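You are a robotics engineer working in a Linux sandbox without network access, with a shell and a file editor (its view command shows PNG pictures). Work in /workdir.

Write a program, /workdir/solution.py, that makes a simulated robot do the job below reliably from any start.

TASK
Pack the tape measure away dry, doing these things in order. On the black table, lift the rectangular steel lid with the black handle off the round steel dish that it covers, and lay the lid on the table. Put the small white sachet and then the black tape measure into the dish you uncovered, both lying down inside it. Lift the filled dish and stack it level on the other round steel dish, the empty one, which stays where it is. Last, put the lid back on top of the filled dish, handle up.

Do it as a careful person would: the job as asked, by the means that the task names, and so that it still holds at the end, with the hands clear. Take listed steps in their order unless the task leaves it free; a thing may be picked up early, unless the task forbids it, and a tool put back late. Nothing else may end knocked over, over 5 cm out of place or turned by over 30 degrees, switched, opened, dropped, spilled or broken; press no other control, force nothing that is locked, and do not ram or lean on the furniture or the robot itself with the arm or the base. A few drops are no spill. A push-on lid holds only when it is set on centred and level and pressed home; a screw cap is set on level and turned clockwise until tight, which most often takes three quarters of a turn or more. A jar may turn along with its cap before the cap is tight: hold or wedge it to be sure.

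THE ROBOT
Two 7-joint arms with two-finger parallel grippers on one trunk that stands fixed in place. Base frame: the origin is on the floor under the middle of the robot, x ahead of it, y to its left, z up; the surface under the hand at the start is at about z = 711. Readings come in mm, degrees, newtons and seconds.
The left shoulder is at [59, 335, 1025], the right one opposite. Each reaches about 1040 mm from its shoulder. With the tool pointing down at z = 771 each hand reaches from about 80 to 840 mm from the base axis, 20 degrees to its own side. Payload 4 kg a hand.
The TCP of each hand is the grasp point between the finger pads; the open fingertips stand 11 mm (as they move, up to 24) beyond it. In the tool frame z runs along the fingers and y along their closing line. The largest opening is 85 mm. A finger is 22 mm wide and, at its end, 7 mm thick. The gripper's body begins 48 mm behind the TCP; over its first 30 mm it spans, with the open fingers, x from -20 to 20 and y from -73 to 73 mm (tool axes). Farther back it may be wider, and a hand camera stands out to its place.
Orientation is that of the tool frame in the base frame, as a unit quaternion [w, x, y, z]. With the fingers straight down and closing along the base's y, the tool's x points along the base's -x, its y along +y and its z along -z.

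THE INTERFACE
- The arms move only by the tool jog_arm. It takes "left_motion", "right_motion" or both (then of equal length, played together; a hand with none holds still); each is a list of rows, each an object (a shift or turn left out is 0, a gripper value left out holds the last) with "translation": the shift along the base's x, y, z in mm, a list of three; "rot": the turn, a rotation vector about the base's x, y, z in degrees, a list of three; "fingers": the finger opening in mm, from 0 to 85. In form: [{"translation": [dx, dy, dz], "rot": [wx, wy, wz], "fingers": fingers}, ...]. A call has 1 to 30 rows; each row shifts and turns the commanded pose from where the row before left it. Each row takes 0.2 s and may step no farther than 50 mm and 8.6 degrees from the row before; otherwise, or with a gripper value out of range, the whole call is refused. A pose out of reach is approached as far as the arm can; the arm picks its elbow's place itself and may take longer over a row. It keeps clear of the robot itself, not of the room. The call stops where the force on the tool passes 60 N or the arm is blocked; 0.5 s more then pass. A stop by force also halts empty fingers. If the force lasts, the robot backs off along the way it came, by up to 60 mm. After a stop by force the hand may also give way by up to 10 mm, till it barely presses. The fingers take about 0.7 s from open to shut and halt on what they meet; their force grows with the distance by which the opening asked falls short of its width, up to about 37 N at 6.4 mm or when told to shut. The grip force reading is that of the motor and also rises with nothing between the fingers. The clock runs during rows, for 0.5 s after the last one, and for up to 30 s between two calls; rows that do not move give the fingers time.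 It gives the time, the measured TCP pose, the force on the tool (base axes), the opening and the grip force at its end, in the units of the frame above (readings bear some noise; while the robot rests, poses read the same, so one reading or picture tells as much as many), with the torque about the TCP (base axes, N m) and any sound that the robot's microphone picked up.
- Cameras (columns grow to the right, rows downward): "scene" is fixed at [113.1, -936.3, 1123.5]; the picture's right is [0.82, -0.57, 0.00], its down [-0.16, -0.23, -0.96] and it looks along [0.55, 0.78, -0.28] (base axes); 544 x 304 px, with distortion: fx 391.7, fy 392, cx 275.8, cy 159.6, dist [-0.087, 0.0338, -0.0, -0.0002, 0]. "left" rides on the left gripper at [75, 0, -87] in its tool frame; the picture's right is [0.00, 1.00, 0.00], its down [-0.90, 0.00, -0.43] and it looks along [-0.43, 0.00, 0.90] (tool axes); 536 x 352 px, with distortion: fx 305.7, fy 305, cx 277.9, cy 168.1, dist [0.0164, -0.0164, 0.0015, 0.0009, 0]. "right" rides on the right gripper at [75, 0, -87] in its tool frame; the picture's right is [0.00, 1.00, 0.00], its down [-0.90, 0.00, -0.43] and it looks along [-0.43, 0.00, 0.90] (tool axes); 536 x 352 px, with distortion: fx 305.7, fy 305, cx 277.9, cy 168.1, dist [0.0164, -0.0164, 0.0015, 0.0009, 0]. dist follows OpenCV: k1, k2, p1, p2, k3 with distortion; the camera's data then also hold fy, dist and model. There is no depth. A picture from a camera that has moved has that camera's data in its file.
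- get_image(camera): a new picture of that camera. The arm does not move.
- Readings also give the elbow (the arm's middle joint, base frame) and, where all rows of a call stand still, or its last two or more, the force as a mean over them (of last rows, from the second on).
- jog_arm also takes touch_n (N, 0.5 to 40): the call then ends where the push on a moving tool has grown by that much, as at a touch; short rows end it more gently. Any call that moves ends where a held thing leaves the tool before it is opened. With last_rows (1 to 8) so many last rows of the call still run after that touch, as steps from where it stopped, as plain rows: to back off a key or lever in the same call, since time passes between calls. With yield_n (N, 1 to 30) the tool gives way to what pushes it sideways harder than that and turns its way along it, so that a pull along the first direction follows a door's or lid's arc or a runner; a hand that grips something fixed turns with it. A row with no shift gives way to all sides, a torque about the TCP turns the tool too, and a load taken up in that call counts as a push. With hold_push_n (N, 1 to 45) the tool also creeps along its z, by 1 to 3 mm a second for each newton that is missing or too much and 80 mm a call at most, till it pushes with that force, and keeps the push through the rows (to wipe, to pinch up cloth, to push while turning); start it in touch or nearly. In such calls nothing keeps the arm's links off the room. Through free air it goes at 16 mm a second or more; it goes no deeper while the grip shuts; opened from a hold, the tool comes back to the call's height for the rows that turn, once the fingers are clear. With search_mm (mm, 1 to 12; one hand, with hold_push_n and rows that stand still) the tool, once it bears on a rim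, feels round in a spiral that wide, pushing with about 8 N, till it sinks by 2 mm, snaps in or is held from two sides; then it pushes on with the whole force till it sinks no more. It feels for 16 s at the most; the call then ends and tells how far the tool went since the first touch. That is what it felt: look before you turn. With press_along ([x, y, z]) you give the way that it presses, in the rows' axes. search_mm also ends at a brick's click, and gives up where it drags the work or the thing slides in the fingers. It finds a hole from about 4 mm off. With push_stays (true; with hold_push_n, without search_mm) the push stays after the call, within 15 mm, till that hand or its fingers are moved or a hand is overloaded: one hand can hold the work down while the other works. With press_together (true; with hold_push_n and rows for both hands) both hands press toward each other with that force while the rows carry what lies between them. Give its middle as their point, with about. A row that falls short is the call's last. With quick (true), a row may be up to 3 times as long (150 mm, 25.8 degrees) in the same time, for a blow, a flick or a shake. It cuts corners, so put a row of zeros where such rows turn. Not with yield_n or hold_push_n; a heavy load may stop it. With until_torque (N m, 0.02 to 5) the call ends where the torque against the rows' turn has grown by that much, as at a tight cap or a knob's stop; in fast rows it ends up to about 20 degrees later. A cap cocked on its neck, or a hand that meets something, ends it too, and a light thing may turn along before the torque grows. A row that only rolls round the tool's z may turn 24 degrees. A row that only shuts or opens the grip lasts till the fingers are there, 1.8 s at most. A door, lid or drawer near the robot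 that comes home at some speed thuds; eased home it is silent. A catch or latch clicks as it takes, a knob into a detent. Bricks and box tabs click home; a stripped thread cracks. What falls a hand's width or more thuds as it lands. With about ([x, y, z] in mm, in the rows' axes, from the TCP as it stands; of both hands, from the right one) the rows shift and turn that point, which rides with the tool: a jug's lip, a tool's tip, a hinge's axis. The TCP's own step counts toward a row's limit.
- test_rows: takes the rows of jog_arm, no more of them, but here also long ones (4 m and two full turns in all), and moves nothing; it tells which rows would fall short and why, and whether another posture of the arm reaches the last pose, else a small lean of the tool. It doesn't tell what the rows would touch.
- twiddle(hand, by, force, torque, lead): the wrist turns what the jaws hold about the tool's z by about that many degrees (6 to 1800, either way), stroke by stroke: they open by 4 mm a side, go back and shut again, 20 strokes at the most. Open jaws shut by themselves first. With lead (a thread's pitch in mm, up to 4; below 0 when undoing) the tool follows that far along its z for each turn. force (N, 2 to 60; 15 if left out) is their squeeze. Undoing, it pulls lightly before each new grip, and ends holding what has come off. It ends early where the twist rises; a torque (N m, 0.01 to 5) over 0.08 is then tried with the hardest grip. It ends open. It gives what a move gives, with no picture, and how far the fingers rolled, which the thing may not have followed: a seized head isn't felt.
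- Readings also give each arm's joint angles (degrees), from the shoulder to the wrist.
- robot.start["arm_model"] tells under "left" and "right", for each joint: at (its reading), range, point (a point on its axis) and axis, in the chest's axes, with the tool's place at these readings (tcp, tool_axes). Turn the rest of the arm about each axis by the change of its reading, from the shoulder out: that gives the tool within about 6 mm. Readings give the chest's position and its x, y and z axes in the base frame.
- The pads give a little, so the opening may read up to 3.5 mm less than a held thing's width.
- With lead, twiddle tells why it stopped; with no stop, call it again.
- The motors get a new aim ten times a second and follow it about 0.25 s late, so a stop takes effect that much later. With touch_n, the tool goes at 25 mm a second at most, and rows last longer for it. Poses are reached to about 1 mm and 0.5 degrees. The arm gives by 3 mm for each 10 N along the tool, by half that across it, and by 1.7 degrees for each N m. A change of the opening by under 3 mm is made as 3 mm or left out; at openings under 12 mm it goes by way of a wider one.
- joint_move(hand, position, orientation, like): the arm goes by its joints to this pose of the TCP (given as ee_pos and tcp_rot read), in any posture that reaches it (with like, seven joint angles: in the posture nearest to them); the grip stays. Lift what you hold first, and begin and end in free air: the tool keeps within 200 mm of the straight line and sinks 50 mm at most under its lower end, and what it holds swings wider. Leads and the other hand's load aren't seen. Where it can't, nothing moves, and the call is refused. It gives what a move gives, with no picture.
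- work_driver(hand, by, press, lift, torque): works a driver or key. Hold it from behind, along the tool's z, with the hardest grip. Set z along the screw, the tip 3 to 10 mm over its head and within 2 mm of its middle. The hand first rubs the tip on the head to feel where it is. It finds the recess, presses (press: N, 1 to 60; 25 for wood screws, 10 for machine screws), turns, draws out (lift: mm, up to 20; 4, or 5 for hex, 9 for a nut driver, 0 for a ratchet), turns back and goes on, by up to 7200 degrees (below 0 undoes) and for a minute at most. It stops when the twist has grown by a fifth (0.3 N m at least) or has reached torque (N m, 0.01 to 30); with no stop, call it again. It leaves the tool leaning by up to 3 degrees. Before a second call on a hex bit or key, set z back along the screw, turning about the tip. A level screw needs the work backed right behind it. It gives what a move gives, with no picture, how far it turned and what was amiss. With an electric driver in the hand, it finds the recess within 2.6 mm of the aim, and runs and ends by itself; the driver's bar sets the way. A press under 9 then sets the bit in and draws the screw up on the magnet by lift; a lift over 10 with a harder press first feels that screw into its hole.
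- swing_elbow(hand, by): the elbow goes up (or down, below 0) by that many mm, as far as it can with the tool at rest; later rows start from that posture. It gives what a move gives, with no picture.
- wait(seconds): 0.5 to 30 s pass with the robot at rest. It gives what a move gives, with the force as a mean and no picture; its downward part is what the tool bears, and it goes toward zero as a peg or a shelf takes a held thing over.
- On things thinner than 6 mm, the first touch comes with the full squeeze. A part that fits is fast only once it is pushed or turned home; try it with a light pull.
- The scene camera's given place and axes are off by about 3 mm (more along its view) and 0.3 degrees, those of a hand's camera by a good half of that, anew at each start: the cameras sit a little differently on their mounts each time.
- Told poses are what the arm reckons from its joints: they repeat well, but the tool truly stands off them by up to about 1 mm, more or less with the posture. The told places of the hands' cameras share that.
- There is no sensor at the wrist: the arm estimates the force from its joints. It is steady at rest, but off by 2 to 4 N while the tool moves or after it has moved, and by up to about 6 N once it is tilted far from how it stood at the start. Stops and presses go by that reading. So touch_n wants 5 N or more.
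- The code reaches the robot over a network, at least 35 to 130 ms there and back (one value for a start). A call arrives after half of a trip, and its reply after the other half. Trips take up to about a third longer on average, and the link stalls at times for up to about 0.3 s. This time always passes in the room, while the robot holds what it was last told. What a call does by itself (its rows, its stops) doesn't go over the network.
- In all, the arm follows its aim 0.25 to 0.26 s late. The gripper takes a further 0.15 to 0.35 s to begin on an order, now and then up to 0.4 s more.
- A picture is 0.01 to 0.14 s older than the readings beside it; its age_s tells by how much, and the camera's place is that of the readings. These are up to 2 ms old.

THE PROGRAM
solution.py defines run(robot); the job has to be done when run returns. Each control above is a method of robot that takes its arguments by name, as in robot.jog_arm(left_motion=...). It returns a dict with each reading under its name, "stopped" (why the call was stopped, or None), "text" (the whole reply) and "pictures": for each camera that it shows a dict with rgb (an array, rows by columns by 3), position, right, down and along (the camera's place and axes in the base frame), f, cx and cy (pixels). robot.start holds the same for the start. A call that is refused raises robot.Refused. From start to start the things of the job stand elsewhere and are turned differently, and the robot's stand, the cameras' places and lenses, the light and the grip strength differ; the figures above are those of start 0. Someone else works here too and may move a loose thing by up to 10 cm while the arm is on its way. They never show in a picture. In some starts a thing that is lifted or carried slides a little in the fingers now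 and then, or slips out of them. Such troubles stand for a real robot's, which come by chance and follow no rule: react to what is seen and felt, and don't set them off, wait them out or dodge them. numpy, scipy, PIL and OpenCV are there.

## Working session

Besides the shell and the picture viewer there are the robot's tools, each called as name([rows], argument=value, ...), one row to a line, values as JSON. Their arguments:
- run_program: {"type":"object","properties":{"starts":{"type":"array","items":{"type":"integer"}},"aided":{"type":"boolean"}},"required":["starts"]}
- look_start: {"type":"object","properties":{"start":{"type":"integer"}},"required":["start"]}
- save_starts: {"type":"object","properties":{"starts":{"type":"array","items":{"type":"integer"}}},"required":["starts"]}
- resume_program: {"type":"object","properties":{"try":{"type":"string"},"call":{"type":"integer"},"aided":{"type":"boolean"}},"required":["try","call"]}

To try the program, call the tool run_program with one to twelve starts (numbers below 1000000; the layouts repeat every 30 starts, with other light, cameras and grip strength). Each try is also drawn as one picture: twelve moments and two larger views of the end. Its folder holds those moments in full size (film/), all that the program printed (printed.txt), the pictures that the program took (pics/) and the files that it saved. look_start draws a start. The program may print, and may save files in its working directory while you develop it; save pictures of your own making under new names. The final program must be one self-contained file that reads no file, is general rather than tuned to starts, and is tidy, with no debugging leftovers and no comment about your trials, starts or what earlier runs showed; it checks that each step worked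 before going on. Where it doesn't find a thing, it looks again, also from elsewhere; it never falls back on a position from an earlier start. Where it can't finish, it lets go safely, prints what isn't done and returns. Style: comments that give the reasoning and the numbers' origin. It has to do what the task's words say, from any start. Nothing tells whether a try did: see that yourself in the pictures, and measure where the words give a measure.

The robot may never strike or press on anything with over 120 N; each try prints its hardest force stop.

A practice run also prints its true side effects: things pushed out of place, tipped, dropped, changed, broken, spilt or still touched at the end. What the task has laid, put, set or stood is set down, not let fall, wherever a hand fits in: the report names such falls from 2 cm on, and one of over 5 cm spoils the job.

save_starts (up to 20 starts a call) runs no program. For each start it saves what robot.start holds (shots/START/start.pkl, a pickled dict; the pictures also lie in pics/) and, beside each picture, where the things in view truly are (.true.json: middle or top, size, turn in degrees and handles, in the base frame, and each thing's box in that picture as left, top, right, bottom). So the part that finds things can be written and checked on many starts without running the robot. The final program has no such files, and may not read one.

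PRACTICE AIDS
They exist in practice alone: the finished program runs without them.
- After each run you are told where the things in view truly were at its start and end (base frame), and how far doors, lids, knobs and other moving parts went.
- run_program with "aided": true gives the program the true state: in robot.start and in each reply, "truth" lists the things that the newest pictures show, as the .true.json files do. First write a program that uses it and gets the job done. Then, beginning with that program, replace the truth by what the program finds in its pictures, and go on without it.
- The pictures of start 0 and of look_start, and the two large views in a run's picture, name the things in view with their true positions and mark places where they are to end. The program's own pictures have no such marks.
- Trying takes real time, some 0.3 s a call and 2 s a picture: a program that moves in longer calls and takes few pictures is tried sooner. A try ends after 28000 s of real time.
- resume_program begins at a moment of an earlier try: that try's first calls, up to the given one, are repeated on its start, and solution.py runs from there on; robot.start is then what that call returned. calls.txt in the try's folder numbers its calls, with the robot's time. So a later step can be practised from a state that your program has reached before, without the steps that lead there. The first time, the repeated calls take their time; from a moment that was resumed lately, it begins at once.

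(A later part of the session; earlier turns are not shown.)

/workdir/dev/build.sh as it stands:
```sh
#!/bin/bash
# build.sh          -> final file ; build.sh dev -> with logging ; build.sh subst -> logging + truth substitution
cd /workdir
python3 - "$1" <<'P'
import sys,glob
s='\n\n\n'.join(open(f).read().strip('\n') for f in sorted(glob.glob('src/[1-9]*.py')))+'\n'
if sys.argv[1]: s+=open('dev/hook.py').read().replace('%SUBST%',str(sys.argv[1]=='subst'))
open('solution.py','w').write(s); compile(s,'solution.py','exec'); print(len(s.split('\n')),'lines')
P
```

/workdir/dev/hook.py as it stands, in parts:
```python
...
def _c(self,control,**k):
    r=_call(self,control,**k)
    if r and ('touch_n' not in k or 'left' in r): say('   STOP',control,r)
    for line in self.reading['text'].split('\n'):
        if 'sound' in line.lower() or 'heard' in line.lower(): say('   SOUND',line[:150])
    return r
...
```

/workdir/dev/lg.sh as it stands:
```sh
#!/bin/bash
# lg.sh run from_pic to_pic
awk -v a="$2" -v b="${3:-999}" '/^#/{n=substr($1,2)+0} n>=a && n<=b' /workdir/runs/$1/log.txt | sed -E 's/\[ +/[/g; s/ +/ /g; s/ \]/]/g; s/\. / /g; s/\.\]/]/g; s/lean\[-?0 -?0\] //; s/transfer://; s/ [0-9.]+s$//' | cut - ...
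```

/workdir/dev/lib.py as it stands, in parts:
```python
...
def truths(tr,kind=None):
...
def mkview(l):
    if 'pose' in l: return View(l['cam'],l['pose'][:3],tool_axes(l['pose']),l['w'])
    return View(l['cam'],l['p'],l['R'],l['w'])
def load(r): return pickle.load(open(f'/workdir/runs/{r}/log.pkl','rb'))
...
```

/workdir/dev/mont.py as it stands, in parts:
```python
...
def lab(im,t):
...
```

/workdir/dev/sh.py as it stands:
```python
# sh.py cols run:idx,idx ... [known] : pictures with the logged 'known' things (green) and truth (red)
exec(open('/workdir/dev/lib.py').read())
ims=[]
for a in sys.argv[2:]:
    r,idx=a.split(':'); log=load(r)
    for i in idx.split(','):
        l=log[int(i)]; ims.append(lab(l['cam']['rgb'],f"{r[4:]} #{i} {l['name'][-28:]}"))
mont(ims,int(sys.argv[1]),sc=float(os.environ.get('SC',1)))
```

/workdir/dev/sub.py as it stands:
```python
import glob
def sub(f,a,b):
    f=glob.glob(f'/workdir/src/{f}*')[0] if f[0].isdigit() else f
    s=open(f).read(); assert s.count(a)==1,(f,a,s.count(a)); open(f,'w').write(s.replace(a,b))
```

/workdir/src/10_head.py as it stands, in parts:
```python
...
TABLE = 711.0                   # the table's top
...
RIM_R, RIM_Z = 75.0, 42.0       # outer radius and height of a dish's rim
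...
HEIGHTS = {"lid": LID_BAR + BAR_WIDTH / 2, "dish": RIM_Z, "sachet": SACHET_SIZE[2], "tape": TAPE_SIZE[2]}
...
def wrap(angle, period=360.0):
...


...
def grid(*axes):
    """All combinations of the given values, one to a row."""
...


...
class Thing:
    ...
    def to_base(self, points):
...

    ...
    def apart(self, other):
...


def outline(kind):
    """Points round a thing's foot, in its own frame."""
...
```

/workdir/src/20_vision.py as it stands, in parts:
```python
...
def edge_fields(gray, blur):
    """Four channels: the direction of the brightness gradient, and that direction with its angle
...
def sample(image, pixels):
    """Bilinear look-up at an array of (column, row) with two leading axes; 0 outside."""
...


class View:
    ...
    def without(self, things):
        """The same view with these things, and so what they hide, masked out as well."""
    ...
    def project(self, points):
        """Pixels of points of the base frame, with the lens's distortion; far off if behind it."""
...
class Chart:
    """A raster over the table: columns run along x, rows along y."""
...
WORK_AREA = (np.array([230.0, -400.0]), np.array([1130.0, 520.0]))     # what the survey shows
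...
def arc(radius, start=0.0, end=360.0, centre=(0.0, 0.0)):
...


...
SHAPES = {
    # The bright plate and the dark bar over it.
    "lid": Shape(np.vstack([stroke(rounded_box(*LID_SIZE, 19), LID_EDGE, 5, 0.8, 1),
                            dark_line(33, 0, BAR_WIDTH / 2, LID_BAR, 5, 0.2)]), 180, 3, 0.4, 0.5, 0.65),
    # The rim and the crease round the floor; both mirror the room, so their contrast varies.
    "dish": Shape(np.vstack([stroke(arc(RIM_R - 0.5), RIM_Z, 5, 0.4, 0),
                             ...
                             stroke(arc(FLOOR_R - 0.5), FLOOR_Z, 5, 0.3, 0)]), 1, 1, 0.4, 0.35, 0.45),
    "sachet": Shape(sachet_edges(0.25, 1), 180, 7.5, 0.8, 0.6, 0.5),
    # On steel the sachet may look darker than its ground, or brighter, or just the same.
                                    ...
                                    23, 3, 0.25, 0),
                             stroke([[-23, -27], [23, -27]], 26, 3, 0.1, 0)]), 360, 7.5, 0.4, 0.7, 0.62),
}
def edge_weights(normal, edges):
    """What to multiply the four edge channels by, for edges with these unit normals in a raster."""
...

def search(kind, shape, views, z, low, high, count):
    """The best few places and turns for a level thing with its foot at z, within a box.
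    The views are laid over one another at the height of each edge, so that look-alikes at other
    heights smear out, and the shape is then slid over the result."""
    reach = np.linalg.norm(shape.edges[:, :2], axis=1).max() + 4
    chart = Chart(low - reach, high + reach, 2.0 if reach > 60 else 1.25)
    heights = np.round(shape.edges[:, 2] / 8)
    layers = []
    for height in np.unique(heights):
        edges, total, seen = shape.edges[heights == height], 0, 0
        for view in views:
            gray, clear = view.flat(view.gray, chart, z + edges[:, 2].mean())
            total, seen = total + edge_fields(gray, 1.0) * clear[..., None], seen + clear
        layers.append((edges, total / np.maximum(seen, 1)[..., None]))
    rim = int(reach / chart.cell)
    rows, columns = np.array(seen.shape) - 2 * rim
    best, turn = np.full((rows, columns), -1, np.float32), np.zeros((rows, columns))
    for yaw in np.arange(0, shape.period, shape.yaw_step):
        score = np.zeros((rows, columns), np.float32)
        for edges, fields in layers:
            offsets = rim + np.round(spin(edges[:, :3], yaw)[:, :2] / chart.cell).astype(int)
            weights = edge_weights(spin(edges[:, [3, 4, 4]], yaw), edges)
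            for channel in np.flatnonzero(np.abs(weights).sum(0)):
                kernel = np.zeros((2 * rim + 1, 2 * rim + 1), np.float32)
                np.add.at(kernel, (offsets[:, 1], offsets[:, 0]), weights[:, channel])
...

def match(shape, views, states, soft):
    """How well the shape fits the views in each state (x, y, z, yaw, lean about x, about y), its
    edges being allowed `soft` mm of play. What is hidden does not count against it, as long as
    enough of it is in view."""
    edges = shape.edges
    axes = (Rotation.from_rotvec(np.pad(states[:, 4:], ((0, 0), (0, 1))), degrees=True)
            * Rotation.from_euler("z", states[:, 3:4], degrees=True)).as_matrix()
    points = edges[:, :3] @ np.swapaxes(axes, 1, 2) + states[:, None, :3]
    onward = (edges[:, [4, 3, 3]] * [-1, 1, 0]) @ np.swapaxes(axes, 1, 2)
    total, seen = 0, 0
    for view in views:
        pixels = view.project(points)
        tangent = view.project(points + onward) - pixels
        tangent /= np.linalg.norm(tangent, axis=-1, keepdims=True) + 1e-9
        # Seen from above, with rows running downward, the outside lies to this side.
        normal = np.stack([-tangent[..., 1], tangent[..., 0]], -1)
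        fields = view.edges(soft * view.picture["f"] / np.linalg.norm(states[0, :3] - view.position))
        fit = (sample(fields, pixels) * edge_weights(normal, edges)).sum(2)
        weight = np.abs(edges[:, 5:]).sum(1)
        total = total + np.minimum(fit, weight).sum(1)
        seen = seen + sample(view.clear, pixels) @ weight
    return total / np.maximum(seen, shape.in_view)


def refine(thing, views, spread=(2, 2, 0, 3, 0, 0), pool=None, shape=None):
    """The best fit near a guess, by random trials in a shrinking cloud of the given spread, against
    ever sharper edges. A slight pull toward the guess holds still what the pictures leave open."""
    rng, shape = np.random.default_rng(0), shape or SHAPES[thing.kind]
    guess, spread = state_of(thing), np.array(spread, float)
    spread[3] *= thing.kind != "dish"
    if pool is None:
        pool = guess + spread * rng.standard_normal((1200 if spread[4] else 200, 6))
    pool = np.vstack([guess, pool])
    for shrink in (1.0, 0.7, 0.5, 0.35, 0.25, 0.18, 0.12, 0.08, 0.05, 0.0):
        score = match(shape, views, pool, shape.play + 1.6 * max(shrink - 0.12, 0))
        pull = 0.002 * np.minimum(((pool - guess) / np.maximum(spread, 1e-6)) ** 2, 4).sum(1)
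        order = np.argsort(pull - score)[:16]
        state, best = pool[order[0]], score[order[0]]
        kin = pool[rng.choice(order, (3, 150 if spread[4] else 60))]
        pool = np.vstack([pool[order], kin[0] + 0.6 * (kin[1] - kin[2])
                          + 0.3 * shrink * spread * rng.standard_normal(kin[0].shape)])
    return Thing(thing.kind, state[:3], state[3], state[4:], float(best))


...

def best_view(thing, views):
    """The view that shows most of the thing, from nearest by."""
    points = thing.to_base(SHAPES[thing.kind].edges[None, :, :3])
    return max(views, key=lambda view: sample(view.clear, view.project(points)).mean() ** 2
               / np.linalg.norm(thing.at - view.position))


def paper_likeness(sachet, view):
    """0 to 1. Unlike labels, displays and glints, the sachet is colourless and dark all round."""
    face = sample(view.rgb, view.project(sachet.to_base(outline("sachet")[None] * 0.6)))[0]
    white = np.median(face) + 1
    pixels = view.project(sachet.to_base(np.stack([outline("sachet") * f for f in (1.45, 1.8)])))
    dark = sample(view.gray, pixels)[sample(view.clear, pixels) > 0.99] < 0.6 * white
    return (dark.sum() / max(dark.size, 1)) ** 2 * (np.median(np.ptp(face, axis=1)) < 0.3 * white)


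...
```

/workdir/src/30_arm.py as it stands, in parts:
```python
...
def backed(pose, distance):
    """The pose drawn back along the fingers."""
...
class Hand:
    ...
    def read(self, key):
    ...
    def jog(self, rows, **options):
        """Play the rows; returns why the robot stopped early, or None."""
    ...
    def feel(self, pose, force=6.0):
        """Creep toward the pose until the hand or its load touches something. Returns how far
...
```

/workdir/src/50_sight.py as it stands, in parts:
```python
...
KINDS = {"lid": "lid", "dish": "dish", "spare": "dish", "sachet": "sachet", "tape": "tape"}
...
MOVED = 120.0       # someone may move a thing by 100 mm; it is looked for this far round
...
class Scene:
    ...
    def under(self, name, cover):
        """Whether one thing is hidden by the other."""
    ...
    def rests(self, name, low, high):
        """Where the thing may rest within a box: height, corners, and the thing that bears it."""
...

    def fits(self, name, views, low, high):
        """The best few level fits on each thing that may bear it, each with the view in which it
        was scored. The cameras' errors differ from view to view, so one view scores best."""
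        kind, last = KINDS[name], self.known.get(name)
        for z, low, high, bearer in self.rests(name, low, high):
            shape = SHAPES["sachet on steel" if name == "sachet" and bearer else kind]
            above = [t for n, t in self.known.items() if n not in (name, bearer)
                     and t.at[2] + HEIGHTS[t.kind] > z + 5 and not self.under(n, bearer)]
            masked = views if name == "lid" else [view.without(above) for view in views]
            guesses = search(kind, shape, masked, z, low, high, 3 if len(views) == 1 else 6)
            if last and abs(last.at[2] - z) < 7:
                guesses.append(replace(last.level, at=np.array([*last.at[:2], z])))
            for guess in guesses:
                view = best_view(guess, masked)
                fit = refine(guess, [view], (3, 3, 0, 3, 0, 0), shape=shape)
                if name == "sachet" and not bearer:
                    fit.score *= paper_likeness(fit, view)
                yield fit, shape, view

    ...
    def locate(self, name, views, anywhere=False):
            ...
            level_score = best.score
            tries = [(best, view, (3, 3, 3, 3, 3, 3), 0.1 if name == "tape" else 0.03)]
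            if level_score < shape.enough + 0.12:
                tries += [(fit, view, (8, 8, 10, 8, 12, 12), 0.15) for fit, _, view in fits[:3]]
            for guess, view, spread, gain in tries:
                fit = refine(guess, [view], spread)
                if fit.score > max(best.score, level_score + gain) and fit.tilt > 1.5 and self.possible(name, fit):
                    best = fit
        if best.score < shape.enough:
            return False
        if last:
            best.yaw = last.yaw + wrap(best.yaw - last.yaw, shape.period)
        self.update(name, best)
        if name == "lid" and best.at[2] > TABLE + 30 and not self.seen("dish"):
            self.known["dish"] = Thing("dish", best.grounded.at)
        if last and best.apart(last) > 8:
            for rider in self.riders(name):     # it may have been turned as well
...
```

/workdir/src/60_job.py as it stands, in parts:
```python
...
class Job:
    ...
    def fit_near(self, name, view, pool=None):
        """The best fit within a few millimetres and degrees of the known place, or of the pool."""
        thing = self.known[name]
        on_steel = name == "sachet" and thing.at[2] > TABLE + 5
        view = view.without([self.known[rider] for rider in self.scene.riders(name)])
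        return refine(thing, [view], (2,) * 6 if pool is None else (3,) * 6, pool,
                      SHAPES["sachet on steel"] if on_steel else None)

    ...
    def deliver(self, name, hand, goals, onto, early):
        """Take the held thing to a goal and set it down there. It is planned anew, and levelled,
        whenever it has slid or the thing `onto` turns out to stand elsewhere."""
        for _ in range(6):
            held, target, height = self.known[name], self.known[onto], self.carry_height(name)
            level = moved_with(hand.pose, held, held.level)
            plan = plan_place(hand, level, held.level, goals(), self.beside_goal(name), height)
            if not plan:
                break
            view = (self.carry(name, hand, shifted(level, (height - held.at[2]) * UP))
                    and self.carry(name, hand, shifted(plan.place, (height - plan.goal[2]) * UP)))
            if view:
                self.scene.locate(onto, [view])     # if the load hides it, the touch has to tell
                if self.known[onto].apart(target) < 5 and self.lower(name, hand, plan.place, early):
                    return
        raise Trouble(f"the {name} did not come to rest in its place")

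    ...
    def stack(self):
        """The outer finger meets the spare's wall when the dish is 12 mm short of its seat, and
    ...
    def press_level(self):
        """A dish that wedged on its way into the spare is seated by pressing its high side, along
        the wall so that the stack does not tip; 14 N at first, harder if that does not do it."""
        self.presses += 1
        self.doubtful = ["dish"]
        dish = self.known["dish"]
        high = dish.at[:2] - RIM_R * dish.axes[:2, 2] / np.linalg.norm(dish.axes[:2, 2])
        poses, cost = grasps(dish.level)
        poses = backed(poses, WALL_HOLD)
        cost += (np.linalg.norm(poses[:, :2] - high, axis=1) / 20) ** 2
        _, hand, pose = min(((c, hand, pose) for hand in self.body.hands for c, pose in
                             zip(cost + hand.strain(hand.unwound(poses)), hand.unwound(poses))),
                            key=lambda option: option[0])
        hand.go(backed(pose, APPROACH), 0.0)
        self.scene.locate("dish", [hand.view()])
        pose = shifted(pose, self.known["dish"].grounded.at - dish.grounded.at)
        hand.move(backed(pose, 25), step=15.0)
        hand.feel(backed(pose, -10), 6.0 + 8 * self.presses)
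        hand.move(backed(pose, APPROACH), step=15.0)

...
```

```bash
cd /workdir && for r in 51 37 58; do echo == $r; dev/lg.sh 011_start$r 0 | grep -E -B1 'BAD|NOTF|TROUBLE|STOP|SOUND|plan|feel\(' | grep -v '^--' | grep -v 'deliver/carry'| cut -c1-170; done
```

```text
== 51
 loc tape [0, 1, 2, 3, 4, 5] ok [530 -155.1 711] y139 s0.80 err[0 -1.1 -0.5] dyaw-0 ttilt0
 plan lid l c4.8 pick[584 65 794 -91 -0 0] place[726 256 752 -0 -0 0] goal[726 256 711 180 4]
 loc lid ok [583.8 63.4 753] y90 s0.99 err[-2.2 0.4 0] dyaw-0 ttilt0 moved1
 feel() -> None at [583.4 63.7 794.2] F[0.8 0.7 2] w31.6
 held tilt0 s0.95/t1 s0.94/t1 err[-1.5 -0.5 2.5] dyaw0 ttilt0 g43
 loc dish NOTFOUND [583.8 63.4 711] y0 s0.00 err[-2.2 -0.6 0] dyaw0 ttilt0 moved0
 STOP jog_arm stopped in row 17 (left hand): the force on the tool changed by as much as was asked; the commanded pose now lies on the row's line, as far along as the too
 STOP jog_arm stopped in row 3 (left hand): the force on the tool changed by as much as was asked; the commanded pose now lies on the row's line, as far along as the tool
 feel() -> 12.7 at [726.5 255.2 756.3] F[0.1 0.7 -0.6] w8.8
 loc sachet ok [848.7 -42.4 711] y19 s0.89 err[-1.3 -1.4 0] dyaw-0 ttilt0 moved4
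 plan sachet r c4.5 pick[846 -43 737 19 24 0] place[547 62 751 0 24 0] goal[550 62 725 0 0]
 loc sachet ok [851.1 -39.6 711] y20 s0.72 err[1.1 1.4 0] dyaw1 ttilt0 moved4
 feel() -> None at [847.9 -39.6 736.1] F[-0.2 -0.6 0.8] w60.4
 feel() -> 12.2 at [848.5 -39.8 732.8] F[1 0.1 3] w60.4
#16 t120 pack/sachet/pick r [848 -40 737 20 24 0] w60.4
 near sachet s0.15 err[27.1 81.4 0] dyaw-7 ttilt0 BAD
 TROUBLE the sachet is no longer under the hand
 loc sachet ok [825.2 -119.1 711] y28 s0.81 err[1.2 1.9 0] dyaw1 ttilt0 moved2
 plan sachet l c2.3 pick[821 -111 736 -62 42 0] place[587 37 750 -90 42 0] goal[587 28 725 0 0]
 loc sachet ok [821.5 -123.1 711] y28 s0.78 err[-2.5 -2.1 0] dyaw1 ttilt0 moved5
 feel() -> None at [817.6 -115 735.2] F[-1 -0.9 0.3] w60.0
 STOP jog_arm stopped in row 3 (left hand): the force on the tool changed by as much as was asked; the commanded pose now lies on the row's line, as far along as the tool
 STOP jog_arm stopped in row 4 (left hand): the force on the tool changed by as much as was asked; the commanded pose now lies on the row's line, as far along as the tool
 feel() -> 13.2 at [817.5 -114.9 732.8] F[-1 -1.8 -0.2] w60.0
 held tilt0 err[-0.6 -1.6 0.4] dyaw1 ttilt0 g24
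 loc dish ok [583.1 62.7 710.4] y0 lean[10.7 4.8] s0.85 err[-1.2 -5.2 -1] dyaw0 ttilt0 BAD moved4
 STOP jog_arm stopped in row 15 (left hand): the force on the tool changed by as much as was asked; the commanded pose now lies on the row's line, as far along as the too
 STOP jog_arm stopped in row 3 (left hand): the force on the tool changed by as much as was asked; the commanded pose now lies on the row's line, as far along as the tool
 feel() -> 10.0 at [587.7 37 750.2] F[-1.4 -2.3 1.2] w31.9
 loc tape ok [524.8 -155.4 711] y140 s0.83 err[-5.2 -1.4 -0.5] dyaw1 ttilt0 moved5
 plan tape l c5.1 pick[525 -155 735 50 -0 0] place[583 86 749 -90 -0 0] goal[583 86 725 0 0]
 loc tape ok [527.4 -156.1 711] y138 s0.84 err[-2.6 -2.1 -0.5] dyaw-1 ttilt0 moved3
 feel() -> None at [526.9 -156.5 733.8] F[0.8 -0.4 -0.3] w78.0
 loc dish ok [583.5 63.8 708.7] y0 lean[1.6 0.1] s0.77 err[-2.5 -0.8 -2.3] dyaw0 ttilt0 moved1
 STOP jog_arm stopped in row 13 (left hand): the force on the tool changed by as much as was asked; the commanded pose now lies on the row's line, as far along as the too
 STOP jog_arm stopped in row 3 (left hand): the force on the tool changed by as much as was asked; the commanded pose now lies on the row's line, as far along as the tool
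 feel() -> 9.9 at [583.4 86.3 749.3] F[-0.9 0.5 1.2] w55.9
 loc spare ok [951.1 226.1 711] y0 s0.86 err[-1.9 -1.9 0] dyaw0 ttilt0 moved1
 plan dish l c5.5 pick[639 109 751 -50 -0 -22] place[880 239 765 80 -0 -22] goal[951 226 725 130 0]
 loc dish ok [584.4 62.8 711] y0 s0.83 err[-1.6 -1.2 0] dyaw0 ttilt0 moved1
 feel() -> None at [639.6 109.1 751.6] F[1 0 0.5] w19.6
 held tilt0 s0.73/t3 s0.75/t3 err[-0.8 1 -0.1] dyaw0 ttilt2 g40
 loc spare NOTFOUND [951.1 226.1 711] y0 s0.86 err[-1.9 -1.9 0] dyaw0 ttilt0 moved0
 STOP jog_arm stopped in row 12 (left hand): the force on the tool changed by as much as was asked; the commanded pose now lies on the row's line, as far along as the too
 STOP jog_arm stopped in row 3 (left hand): the force on the tool changed by as much as was asked; the commanded pose now lies on the row's line, as far along as the tool
 feel() -> 22.1 at [879.1 237.8 777.4] F[-0.1 1 -1] w4.0
 loc sachet ok [979.3 242 739] y123 s0.60 err[0.3 -3 0] dyaw1 ttilt0 moved7
 plan lid l c3.0 pick[723 252 757 -12 28 24] place[949 225 817 -52 28 24] goal[953 224 771 140 0]
 loc lid ok [727.6 254.3 711] y180 s0.87 err[-0.4 -1.7 0] dyaw0 ttilt0 moved1
 feel() -> None at [723.7 252.1 757] F[0.2 1.6 -1.9] w31.9
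 held tilt0 s0.82/t2 s0.82/t2 err[-2.1 -4.5 0.1] dyaw0 ttilt0 g42
 loc dish NOTFOUND [952.8 224.3 725] y130 s0.92 err[-0.2 -1.7 0] dyaw0 ttilt0 moved0
 STOP jog_arm stopped in row 8 (left hand): the force on the tool changed by as much as was asked; the commanded pose now lies on the row's line, as far along as the tool
 STOP jog_arm stopped in row 3 (left hand): the force on the tool changed by as much as was asked; the commanded pose now lies on the row's line, as far along as the tool
 feel() -> 10.3 at [948.5 224.9 817.6] F[-0.5 1.1 -1.5] w8.8
== 37
 loc tape [0, 1, 2, 3, 4, 5] ok [878.8 176.8 711] y21 s0.79 err[2.8 1.8 -0.5] dyaw-1 ttilt0
 plan lid l c3.2 pick[813 36 797 -90 -0 21] place[564 94 755 -45 -0 21] goal[566 96 711 135 1]
 loc lid ok [813.1 35.4 753] y90 s0.96 err[-0.9 -0.6 0] dyaw0 ttilt0 moved3
 feel() -> None at [810.8 35.8 796.3] F[-0.9 2.6 1.2] w32.5
 held tilt0 s0.79/t1 s0.78/t1 err[-0.9 -2 0.2] dyaw-0 ttilt0 g26
 loc dish NOTFOUND [813.1 35.4 711] y0 s0.00 err[-0.9 -0.6 0] dyaw0 ttilt0 moved0
 STOP jog_arm stopped in row 18 (left hand): the force on the tool changed by as much as was asked; the commanded pose now lies on the row's line, as far along as the too
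 STOP jog_arm stopped in row 3 (left hand): the force on the tool changed by as much as was asked; the commanded pose now lies on the row's line, as far along as the tool
 feel() -> 9.6 at [563.5 94.6 754.4] F[0.9 2.8 0.9] w8.8
 loc sachet ok [380 141.9 711] y165 s0.86 err[0 -0.1 0] dyaw0 ttilt0 moved2
 plan sachet l c4.4 pick[380 143 736 -105 15 0] place[784 53 750 -30 15 0] goal[785 53 725 240 0]
 loc sachet ok [379.7 141.4 711] y166 s0.79 err[-0.3 -0.6 0] dyaw1 ttilt0 moved1
 feel() -> None at [380.4 141.8 736] F[-1.7 1.6 0] w59.8
 STOP jog_arm stopped in row 3 (left hand): the force on the tool changed by as much as was asked; the commanded pose now lies on the row's line, as far along as the tool
 STOP jog_arm stopped in row 2 (left hand): the force on the tool changed by as much as was asked; the commanded pose now lies on the row's line, as far along as the tool
 feel() -> 12.0 at [380.8 141.9 732.2] F[-2.9 2.7 1.1] w59.8
 loc dish ok [814.7 35.4 712.2] y0 lean[-2.2 -1.7] s0.90 err[0 0.2 1.2] dyaw0 ttilt0 moved0
 STOP jog_arm stopped in row 14 (left hand): the force on the tool changed by as much as was asked; the commanded pose now lies on the row's line, as far along as the too
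 STOP jog_arm stopped in row 3 (left hand): the force on the tool changed by as much as was asked; the commanded pose now lies on the row's line, as far along as the tool
 feel() -> 9.5 at [783.5 53.2 750.1] F[-2.8 3.4 3.6] w31.8
 loc tape ok [877.2 176.1 711] y22 s0.84 err[1.2 1.1 -0.5] dyaw-0 ttilt0 moved2
 plan tape l c5.2 pick[874 179 747 -75 24 15] place[826 27 761 -36 24 15] goal[830 27 725 60 2]
 loc tape ok [876.1 175.4 711] y22 s0.83 err[0.1 0.4 -0.5] dyaw0 ttilt0 moved1
 feel() -> None at [873.5 178.2 746.7] F[-1 2.7 3.1] w78.0
 loc dish ok [814.9 34.8 711] y0 s0.88 err[0.9 -1.2 0] dyaw0 ttilt0 moved1
 STOP jog_arm stopped in row 15 (left hand): the force on the tool changed by as much as was asked; the commanded pose now lies on the row's line, as far along as the too
 STOP jog_arm stopped in row 3 (left hand): the force on the tool changed by as much as was asked; the commanded pose now lies on the row's line, as far along as the tool
 feel() -> 9.9 at [826.5 27.1 762] F[-1.5 1.4 0.8] w58.1
 loc spare ok [469.1 -103.7 711] y0 s0.92 err[-2.9 -0.7 0] dyaw0 ttilt0 moved3
 plan dish r c5.4 pick[779 -28 753 -30 -0 22] place[469 -176 765 -0 -0 22] goal[469 -104 725 30 0]
 loc dish ok [813.2 36.5 711] y0 s0.89 err[-0.8 0.5 0] dyaw0 ttilt0 moved2
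 feel() -> None at [777.3 -26.2 751.6] F[-0.2 -0.7 0.6] w20.3
 loc spare ok [470.5 -102.8 711] y0 s0.50 err[-1.5 0.2 0] dyaw0 ttilt0 moved2
 feel() -> 22.3 at [470.7 -176.6 778] F[0.4 -0.6 -2] w4.9
 loc dish ok [467.5 -106.6 728.5] y30 lean[-1.4 3.1] s0.80 err[-0.4 -1.1 0.5] dyaw0 ttilt4 moved3
 TROUBLE the left hand cannot reach so far
 loc dish ok [470.8 -104.2 725] y30 s0.87 err[-0.2 -1.2 0] dyaw0 ttilt0 moved4
 plan lid l c0.0 pick[568 97 752 -45 -0 0] place[471 -104 812 -50 -0 0] goal[471 -104 771 130 0]
 loc lid ok [567.7 96.4 711] y135 s1.00 err[0.7 -1.6 0] dyaw0 ttilt0 moved1
 feel() -> None at [567.4 96.6 752.8] F[-2.4 2.1 -0.7] w32.5
#42 t261 cover/lid/pick l [567 97 753 -45 -0 -0] w32.5
 near lid s0.19 err[62.7 -16.6 0] dyaw-1 ttilt0 BAD
 TROUBLE the lid is no longer under the hand
 loc dish ok [471.6 -104.4 727.6] y30 lean[-1.4 -1] s0.93 err[0.2 -0.9 2.6] dyaw0 ttilt0 moved1
 plan lid r c0.0 pick[506 111 752 135 -0 0] place[472 -104 815 130 -0 0] goal[472 -104 774 130 0]
 loc lid ok [501.5 111.9 711] y136 s0.92 err[-3.5 -1.1 0] dyaw-0 ttilt0 moved5
 feel() -> None at [502.3 111.6 751.6] F[-0.2 -0.8 1.5] w31.5
 held tilt0 s0.92/t0 s0.91/t1 err[-2.4 1.3 -0.4] dyaw-0 ttilt0 g26
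 loc dish NOTFOUND [471.6 -104.4 727.6] y30 lean[-1.4 -1] s0.93 err[0.2 -0.9 2.6] dyaw0 ttilt0 moved0
 feel() -> 8.9 at [473.1 -105.1 813.5] F[0.2 -1.6 0.5] w8.8
== 58
 loc sachet [0, 1, 2, 3, 4, 5] ok [972 101.1 711] y96 s0.86 err[4 -1.9 0] dyaw-0 ttilt0
 loc tape [0, 1, 2, 3, 4, 5] NOTFOUND
 plan lid r c2.8 pick[537 59 794 90 25 0] place[819 -2 752 30 25 0] goal[822 0 711 30 2]
 loc lid ok [534 64.9 753] y90 s0.73 err[-2 1.9 0] dyaw0 ttilt0 moved4
 feel() -> None at [533.7 62.3 793.9] F[0 -1 -0.2] w31.9
 held tilt1 s1.00/t1 s1.00/t1 err[1.7 1 0.8] dyaw0 ttilt1 g30
 loc dish NOTFOUND [534 64.9 711] y0 s0.00 err[-2 0.9 0] dyaw0 ttilt0 moved0
 feel() -> 10.1 at [820.4 -0.7 752.2] F[-0.9 -2.3 1.3] w8.7
 loc sachet ok [971.1 100.6 711] y97 s0.77 err[3.1 -2.4 0] dyaw1 ttilt0 moved1
 plan sachet l c7.2 pick[959 99 734 7 51 0] place[547 82 748 60 51 0] goal[553 93 725 150 0]
 loc sachet ok [971.7 102 711] y98 s0.64 err[3.7 -1 0] dyaw2 ttilt0 moved2
 feel() -> None at [959.7 99.8 734.9] F[1.1 -0.7 1.1] w60.5
 STOP jog_arm stopped in row 4 (left hand): the force on the tool changed by as much as was asked; the commanded pose now lies on the row's line, as far along as the tool
 STOP jog_arm stopped in row 3 (left hand): the force on the tool changed by as much as was asked; the commanded pose now lies on the row's line, as far along as the tool
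 feel() -> 13.9 at [959.8 99.7 732] F[1.9 -2 1.3] w60.5
 held tilt0 err[1.5 2.6 -0.9] dyaw2 ttilt0 g17
 loc dish ok [536.4 64.6 712.4] y0 lean[-8.6 9.9] s0.84 err[4 3.7 0.9] dyaw0 ttilt0 BAD moved2
 STOP jog_arm stopped in row 15 (left hand): the force on the tool changed by as much as was asked; the commanded pose now lies on the row's line, as far along as the too
 STOP jog_arm stopped in row 3 (left hand): the force on the tool changed by as much as was asked; the commanded pose now lies on the row's line, as far along as the tool
 feel() -> 9.3 at [547 80.8 748.3] F[1.9 0.9 3] w31.9
#25 t165 pack/review/seek:tape/survey r [790 -110 1030 -0 33 -0] w84.8
 loc tape [20, 21, 22, 23, 24, 25] NOTFOUND
 loc tape ok [449.7 -62.2 711] y23 s0.73 err[0.7 2.8 -0.5] dyaw-0 ttilt0 moved0
 plan tape l c5.1 pick[450 -62 735 -67 -0 0] place[525 44 749 60 -0 0] goal[525 44 725 150 0]
 loc tape ok [448.8 -64.3 711] y23 s0.87 err[-0.2 0.7 -0.5] dyaw0 ttilt0 moved2
 feel() -> None at [448 -64.2 735.4] F[-0.8 -1.6 2.7] w78.1
 loc dish ok [536.5 64.4 711] y0 s0.63 err[0.5 1.4 0] dyaw0 ttilt0 moved1
 STOP jog_arm stopped in row 14 (left hand): the force on the tool changed by as much as was asked; the commanded pose now lies on the row's line, as far along as the too
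 STOP jog_arm stopped in row 3 (left hand): the force on the tool changed by as much as was asked; the commanded pose now lies on the row's line, as far along as the tool
 feel() -> 9.8 at [525.1 43.6 749.7] F[-0.3 0.6 2] w56.0
 loc spare ok [746.9 217.3 711] y0 s0.74 err[0.9 0.3 0] dyaw0 ttilt0 moved2
 plan dish r c4.5 pick[464 63 751 90 -0 -22] place[679 193 765 110 -0 -22] goal[747 217 725 20 0]
 loc dish ok [533 64 711] y0 s0.68 err[-3 1 0] dyaw0 ttilt0 moved3
 feel() -> None at [459.9 63.9 751.8] F[0.2 -1.5 0.5] w19.9
 loc spare ok [742.4 215.6 711] y0 s0.61 err[-3.6 -1.4 0] dyaw0 ttilt0 moved5
 feel() -> 17.0 at [680 192.3 773.7] F[1.8 -0.5 -2] w2.8
 loc sachet ok [747.3 248.1 739] y169 s0.67 err[-0.7 2.1 0] dyaw1 ttilt0 moved2
 plan lid r c1.5 pick[818 -0 751 30 30 0] place[736 216 811 40 30 0] goal[739 218 771 40 0]
 loc lid ok [823.5 2 711] y29 s0.81 err[1.5 2 0] dyaw-1 ttilt0 moved2
 feel() -> None at [820.3 -0.9 752.2] F[-1.8 -1.6 -0.1] w31.9
 held tilt0 s1.00/t1 s1.00/t1 err[0.9 1.5 0.8] dyaw0 ttilt0 g30
 loc dish NOTFOUND [739.1 218.2 725] y20 s0.62 err[-1.9 1.2 0] dyaw0 ttilt0 moved0
 feel() -> 11.1 at [735.8 215.2 813.3] F[-1.5 -1.5 0.4] w8.7
```

```bash
cd /workdir && sed -i "s/or 'left' in r)/or 'as much as was asked' not in r)/" dev/hook.py && python3 dev/sh.py 3 011_start58:0,3,4,23 011_start42:17,36,35,42 011_start37:37; dev/lg.sh 011_start37 35 39
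```

```text
#35 t211 stack/dish/deliver/carry r [546 -139 812 -7 0 21] w4.9
 held tilt0 s0.69/t1 s0.67/t1 err[2 0.3 0.8] dyaw0 ttilt0 g24
#36 t213 stack/dish/deliver/carry r [508 -158 812 -3 0 22] w4.9
 held tilt0 s0.63/t3 s0.63/t3 err[0.6 -0.2 -0] dyaw-0 ttilt1 g24
#37 t214 stack/dish/deliver/carry r [470 -177 812 0 1 22] w4.9
 held tilt0 s0.63/t1 s0.62/t1 err[0.8 -0.1 -0] dyaw0 ttilt1 g24
 loc spare ok [470.5 -102.8 711] y0 s0.50 err[-1.5 0.2 0] dyaw0 ttilt0 moved2
 feel() -> 22.3 at [470.7 -176.6 778] F[0.4 -0.6 -2] w4.9
#38 t226 review/seek:dish/look_near r [464 -103 897 0 5 0] w85.0
 loc dish ok [466.9 -103.8 727.1] y30 lean[-1.2 3.1] s0.90 err[-1 1.7 -0.9] dyaw0 ttilt4 moved3
 loc tape ok [485.4 -98.7 741.1] y93 s0.96 err[-1.6 1.3 0.6] dyaw0 ttilt4 moved2
 loc sachet ok [432.2 -103.1 741.1] y271 s0.62 err[-2.8 1.9 -3.9] dyaw-1 ttilt4 moved1
#39 t241 press_level l [362 -141 860 -70 -0 22] w0.0
 loc dish ok [467.5 -106.6 728.5] y30 lean[-1.4 3.1] s0.80 err[-0.4 -1.1 0.5] dyaw0 ttilt4 moved3
 TROUBLE the left hand cannot reach so far
```

View /workdir/dev/v.png

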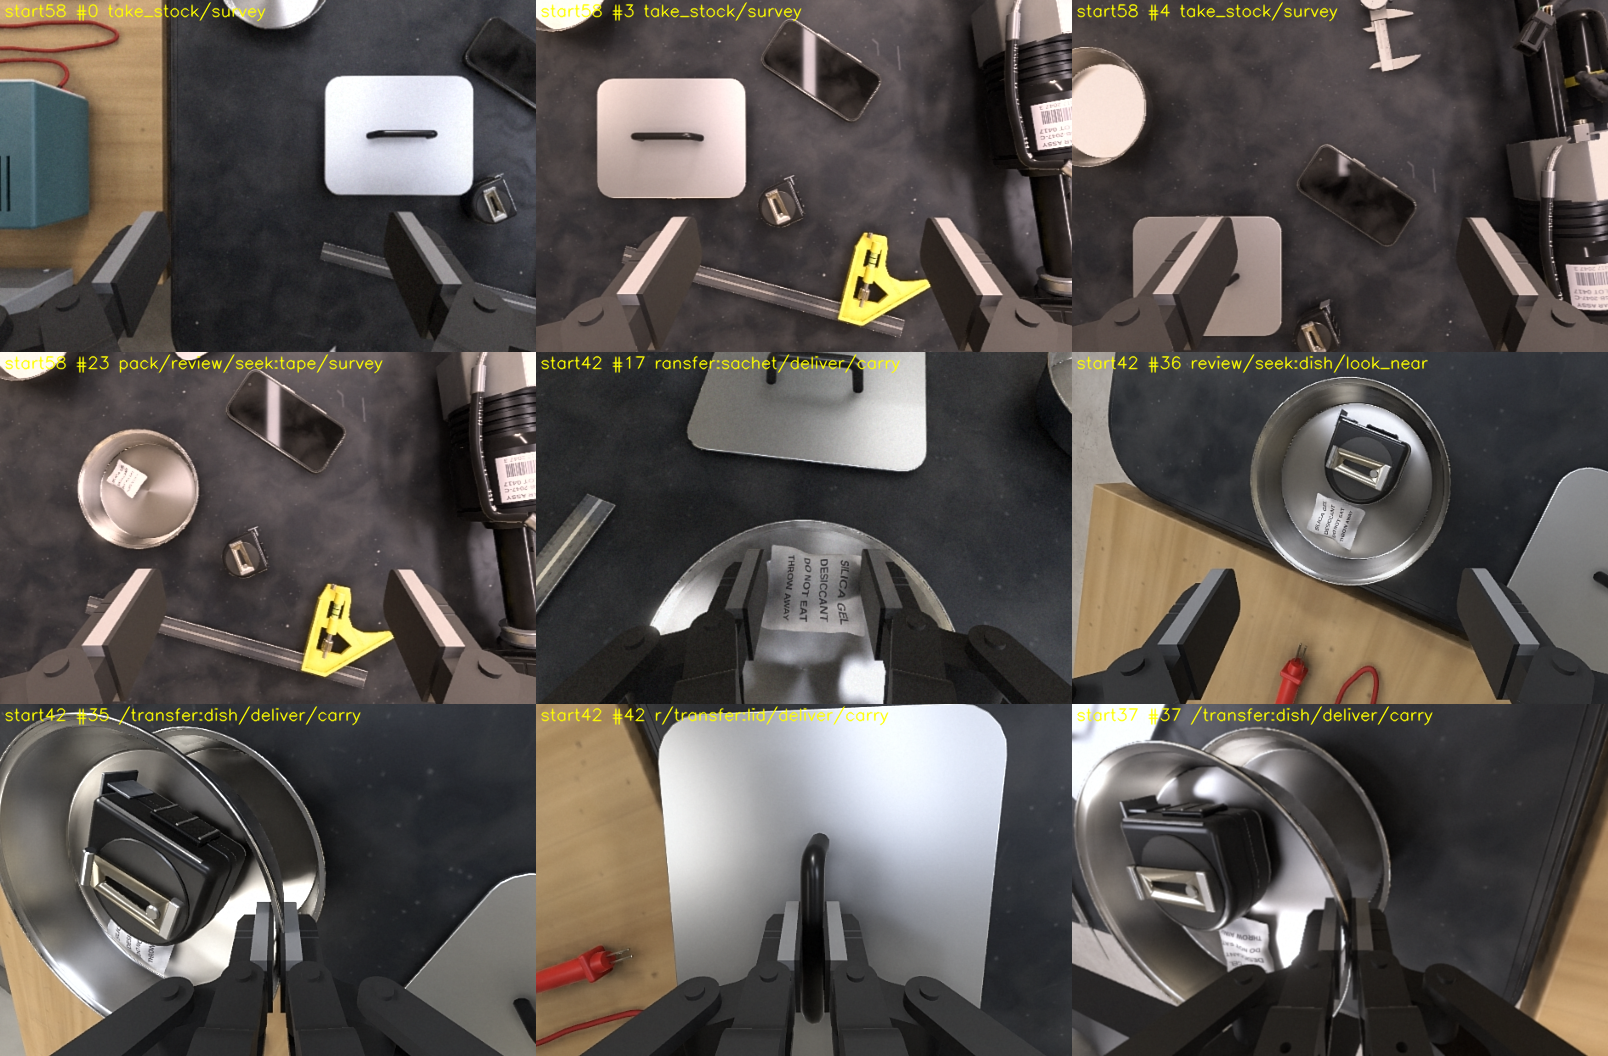

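```bash
cd /workdir && cat > dev/t11.py <<'P'
exec(open('/workdir/dev/lib.py').read())
np.set_printoptions(precision=2)
kind=sys.argv[1]
def case(t,v):
    P=np.vstack([np.column_stack([arc(19,25,155,(0,-2))[::6],np.full(13,27)]),grid(np.linspace(-20,20,9),[-17,-21],[27])])
    C=grid(np.linspace(-18,18,13),[-8.5,4.5],[32])
    a=sample(v.gray,v.project(t.to_base(P[None])))[0]; c=sample(v.gray,v.project(t.to_base(C[None])))[0]
    return np.percentile(a,75)/np.median(c)
for r in sys.argv[2:]:
    log=load(r); V=[mkview(l) for l in log[:6]]; T=[t for l in log[:6] for t in truths(l['truth'])]
    t=[t for t in T if t.kind==kind][0]; others=[[x for x in T if x.kind=='lid'][0]]+[x for x in T if x.kind=='dish']
    tr=[];fa=[]; t0=time.time()
    for v in V:
        v=v.without(others)
        for g in search(kind,SHAPES[kind],[v],711,*WORK_AREA,3):
            f=refine(g,[v],(3,3,0,3,0,0)); 
            (tr if f.apart(t)<9 and abs(wrap(f.yaw-t.yaw,SHAPES[kind].period))<15 else fa).append((round(f.score,2),round(float(case(f,v) if kind=='tape' else paper_likeness(f,v)),2),f.at[:2].round().astype(int).tolist()))
    print(r[4:],'true',[x[:2] for x in sorted(tr)[::-1]],'false',sorted(fa)[::-1][:3],'%.0fs'%(time.time()-t0))
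P
(python3 dev/t11.py tape 011_start58 011_start42 011_start37 011_start51 010_start30 > dev/o1.txt & python3 dev/t11.py sachet 011_start58 011_start42 011_start37 011_start51 010_start30 > dev/o2.txt; wait); cat dev/o1.txt dev/o2.txt
```

```text
start58 true [(0.83, 0.51), (0.83, 0.5)] false [(0.6, 1.01, [448, -54]), (0.59, 1.64, [640, -387]), (0.55, 0.34, [735, -383])] 6s
start42 true [(0.81, 0.49), (0.8, 0.81), (0.73, 0.65), (0.69, 1.07)] false [(0.57, 0.69, [562, -90]), (0.54, 1.67, [729, -386]), (0.54, 1.06, [566, -88])] 6s
start37 true [(0.83, 0.61), (0.83, 0.61), (0.81, 0.77), (0.79, 0.55)] false [(0.6, 0.51, [840, 471]), (0.59, 1.51, [879, 162]), (0.59, 0.4, [615, 481])] 7s
start51 true [(0.8, 0.52), (0.79, 0.55)] false [(0.56, 0.94, [845, -20]), (0.55, 0.62, [372, -119]), (0.54, 0.95, [670, -400])] 7s
start30 true [(0.84, 0.56), (0.84, 0.55), (0.77, 0.56), (0.51, 1.06)] false [(0.54, 0.67, [374, -121]), (0.52, 0.46, [798, -384]), (0.5, 0.78, [879, -355])] 6s
start58 true [(0.86, 1.0), (0.78, 1.0)] false [(0.6, 0.0, [439, -55]), (0.58, 0.22, [1010, -342]), (0.56, 0.04, [444, -99])] 2s
start42 true [(0.86, 1.0), (0.78, 1.0)] false [(0.61, 0.17, [566, -112]), (0.59, 0.75, [1094, -370]), (0.57, 0.61, [1009, -142])] 2s
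start37 true [(0.84, 1.0)] false [(0.64, 0.12, [887, 189]), (0.6, 0.66, [449, 246]), (0.59, 0.07, [882, 179])] 2s
start51 true [(0.89, 1.0), (0.87, 1.0), (0.83, 1.0), (0.8, 1.0)] false [(0.59, 0.61, [957, -144]), (0.59, 0.28, [1077, -344]), (0.58, 0.12, [526, -155])] 2s
start30 true [(0.88, 1.0), (0.86, 1.0), (0.84, 1.0), (0.81, 1.0)] false [(0.6, 0.43, [488, -165]), (0.6, 0.02, [472, -170]), (0.58, 0.0, [355, -171])] 2s
```

```bash
cd /workdir && python3 - <<'P'
exec(open('dev/sub.py').read())
V='src/20_vision.py'; s=open(V).read()
i,j=s.index('def search('),s.index('    best, turn = np.full')
s=s[:i]+'''def search(kind, shape, view, z, low, high, count=3):
    """The best few places and turns for a level thing with its foot at z, within a box. The view
    is laid flat at the height of each edge, and the shape is slid over the result."""
    reach = np.linalg.norm(shape.edges[:, :2], axis=1).max() + 4
    chart = Chart(low - reach, high + reach, 2.0 if reach > 60 else 1.25)
    heights = np.round(shape.edges[:, 2] / 8)
    layers = []
    for height in np.unique(heights):
        edges = shape.edges[heights == height]
        gray, clear = view.flat(view.gray, chart, z + edges[:, 2].mean())
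        layers.append((edges, edge_fields(gray, 1.0) * clear[..., None]))
    rim = int(reach / chart.cell)
    rows, columns = np.array(clear.shape) - 2 * rim
'''+s[j:]
i,j=s.index('def best_view('),s.index('def paper_likeness')
s=s[:i]+s[j:]
i,j=s.index('def match('),s.index('def refine(')
s=s[:i]+'''def match(shape, view, states, soft):
    """How well the shape fits the view in each state (x, y, z, yaw, lean about x, about y), its
    edges being allowed `soft` mm of play. What is hidden does not count against it, as long as
    enough of it is in view."""
    edges = shape.edges
    axes = (Rotation.from_rotvec(np.pad(states[:, 4:], ((0, 0), (0, 1))), degrees=True)
            * Rotation.from_euler("z", states[:, 3:4], degrees=True)).as_matrix()
    points = edges[:, :3] @ np.swapaxes(axes, 1, 2) + states[:, None, :3]
    onward = (edges[:, [4, 3, 3]] * [-1, 1, 0]) @ np.swapaxes(axes, 1, 2)
    pixels = view.project(points)
    tangent = view.project(points + onward) - pixels
    tangent /= np.linalg.norm(tangent, axis=-1, keepdims=True) + 1e-9
    # Seen from above, with rows running downward, the outside lies to this side.
    normal = np.stack([-tangent[..., 1], tangent[..., 0]], -1)
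    fields = view.edges(soft * view.picture["f"] / np.linalg.norm(states[0, :3] - view.position))
    fit = (sample(fields, pixels) * edge_weights(normal, edges)).sum(2)
    weight = np.abs(edges[:, 5:]).sum(1)
    return np.minimum(fit, weight).sum(1) / np.maximum(sample(view.clear, pixels) @ weight, shape.in_view)


'''+s[j:]
open(V,'w').write(s)
sub('20','def refine(thing, views, spread=(2, 2, 0, 3, 0, 0), pool=None, shape=None):','def refine(thing, view, spread, shape=None, pool=None):')
sub('20','score = match(shape, views, pool,','score = match(shape, view, pool,')
sub('20',"360, 7.5, 0.4, 0.7, 0.62),","360, 7.5, 0.4, 0.7, 0.66),")
sub('20',"180, 7.5, 0.8, 0.6, 0.5),","180, 7.5, 0.8, 0.6, 0.52),")
S='src/50_sight.py'; s=open(S).read()
i,j=s.index('    def fits('),s.index('        if best.score < shape.enough:')
s=s[:i]+'''    def fits(self, name, views, box):
        """The best few level fits in each view, on each thing that may bear it, with the shape
        and the view that were used. The camera's errors differ from view to view by more than an
        edge's width, so the views are not pooled."""
        kind, last = KINDS[name], self.known.get(name)
        for z, low, high, bearer in self.rests(name, *box):
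            shape = SHAPES["sachet on steel" if name == "sachet" and bearer else kind]
            above = [t for n, t in self.known.items() if n not in (name, bearer) and name != "lid"
                     and t.at[2] + HEIGHTS[t.kind] > z + 5 and not self.under(n, bearer)]
            for view in (view.without(above) for view in views):
                guesses = search(kind, shape, view, z, low, high)
                if last and abs(last.at[2] - z) < 7:
                    guesses.append(replace(last.level, at=np.array([*last.at[:2], z])))
                for guess in guesses:
                    fit = refine(guess, view, (3, 3, 0, 3, 0, 0), shape)
                    if name == "sachet" and not bearer:
                        fit.score *= paper_likeness(fit, view)
                    if self.possible(name, fit):
                        yield fit, shape, view

    def possible(self, name, fit):
        """A leaning thing is propped up, not sunk into the table, and a dish in the very place of
        the spare is the spare."""
        spare, flat = self.known.get("spare"), fit.at[2] < TABLE + 6
        lowest = fit.to_base(0.7 * outline(fit.kind))[:, 2].min()
        return (lowest > TABLE - 5 and fit.tilt < (1 if flat else 40)
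                and not (name == "dish" and flat and spare and fit.apart(spare) < RIM_R)
                and all(fit.apart(wrong) > 25 for wrong in self.mistaken))

    def leaning(self, name, fits):
        """The best of the level fits, or a leaning one that scores clearly better. A slight lean
        is common; a wide one, after a fall, is only tried when nothing level fits well."""
        level, shape, view = fits[0]
        best, tries = level, [(level, view, (3,) * 6, level.score + (0.1 if name == "tape" else 0.03))]
        if level.score < shape.enough + 0.12:
            needed = max(level.score + 0.15, shape.enough + 0.08)
            tries += [(fit, view, (8, 8, 10, 8, 12, 12), needed) for fit, _, view in fits[:4]]
        for guess, view, spread, needed in tries:
            fit = refine(guess, view, spread)
            if fit.score > max(best.score, needed) and fit.tilt > 1.5 and self.possible(name, fit):
                best = fit
        return best

    def locate(self, name, views, anywhere=False, level=False):
        """Find the thing in these views, near where it last was or anywhere; True if found."""
        last = self.known.get(name)
        box = WORK_AREA if anywhere or not last else (last.at[:2] - MOVED, last.at[:2] + MOVED)
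        fits = sorted(self.fits(name, views, box), reverse=True, key=lambda f: (
            f[0].score - f[1].enough + 0.05 * bool(last and f[0].apart(last) < 8)))
        if not fits:
            return False
        best, shape, _ = fits[0]
        if name != "sachet" and not level:
            best = self.leaning(name, fits)
'''+s[j:]
open(S,'w').write(s)
sub('60','''        return refine(thing, [view], (2,) * 6 if pool is None else (3,) * 6, pool,
                      SHAPES["sachet on steel"] if on_steel else None)''','''        return refine(thing, view, (2,) * 6 if pool is None else (3,) * 6,
                      SHAPES["sachet on steel"] if on_steel else None, pool)''')
sub('60','self.scene.locate(onto, [view])     # if the load hides it, the touch has to tell','self.scene.locate(onto, [view], level=True)     # if the load hides it, the touch tells')
sub('60','        hand.feel(backed(pose, -10), 6.0 + 8 * self.presses)\n','        hand.jog(hand.rows([backed(pose, -14)], 4.0, 2.0), touch_n=6.0 + 8 * self.presses)\n')
P
dev/build.sh dev; (python3 dev/replay.py 011_start58 > dev/o1.txt 2>&1 &  python3 dev/replay.py 011_start37 > dev/o2.txt 2>&1; wait); cat dev/o1.txt dev/o2.txt | sed -E 's/\[ +/[/g; s/ +/ /g' | grep -E 'start|BAD|False|Err|line'
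```

```text
1594 lines
start58 survey lid s1.00 err[1.1 -0.5 0. ] dyaw-0 tilt0.0/0 11.8s
start58 survey spare s0.88 err[0.8 -1.4 0. ] dyaw0 tilt0.0/0 1.1s
start58 survey sachet s0.86 err[4. -1.9 0. ] dyaw-0 tilt0.0/0 3.7s
start58 survey tape s0.83 err[-0.3 4.6 -0.5] dyaw0 tilt0.0/0 8.3s
 21 eview/seek:tape/survey tape False 1.6s
 22 eview/seek:tape/survey tape False 1.7s
 24 eview/seek:tape/survey tape False 2.1s
 25 eview/seek:tape/survey tape False 2.3s
 26 eview/seek:tape/survey tape False 2.6s
 27 eview/seek:tape/survey tape False 2.1s
 28 eview/seek:tape/survey tape False 1.6s
 31 eview/seek:tape/survey tape False 1.6s
start37 survey lid s1.00 err[2.6 0.3 0. ] dyaw0 tilt0.0/0 12.3s
start37 survey spare s0.91 err[-0.4 1.3 0. ] dyaw0 tilt0.0/0 1.2s
start37 survey sachet s0.84 err[1.9 -0.8 0. ] dyaw0 tilt0.0/0 3.8s
start37 survey tape s0.84 err[-2.9 2.2 -0.5] dyaw-0 tilt0.0/0 8.5s
 50 iew/seek:lid/look_near lid s0.98 err[-0.1 -3.8 -1. ] dyaw-1 tilt0.0/4 BAD 0.5s
```

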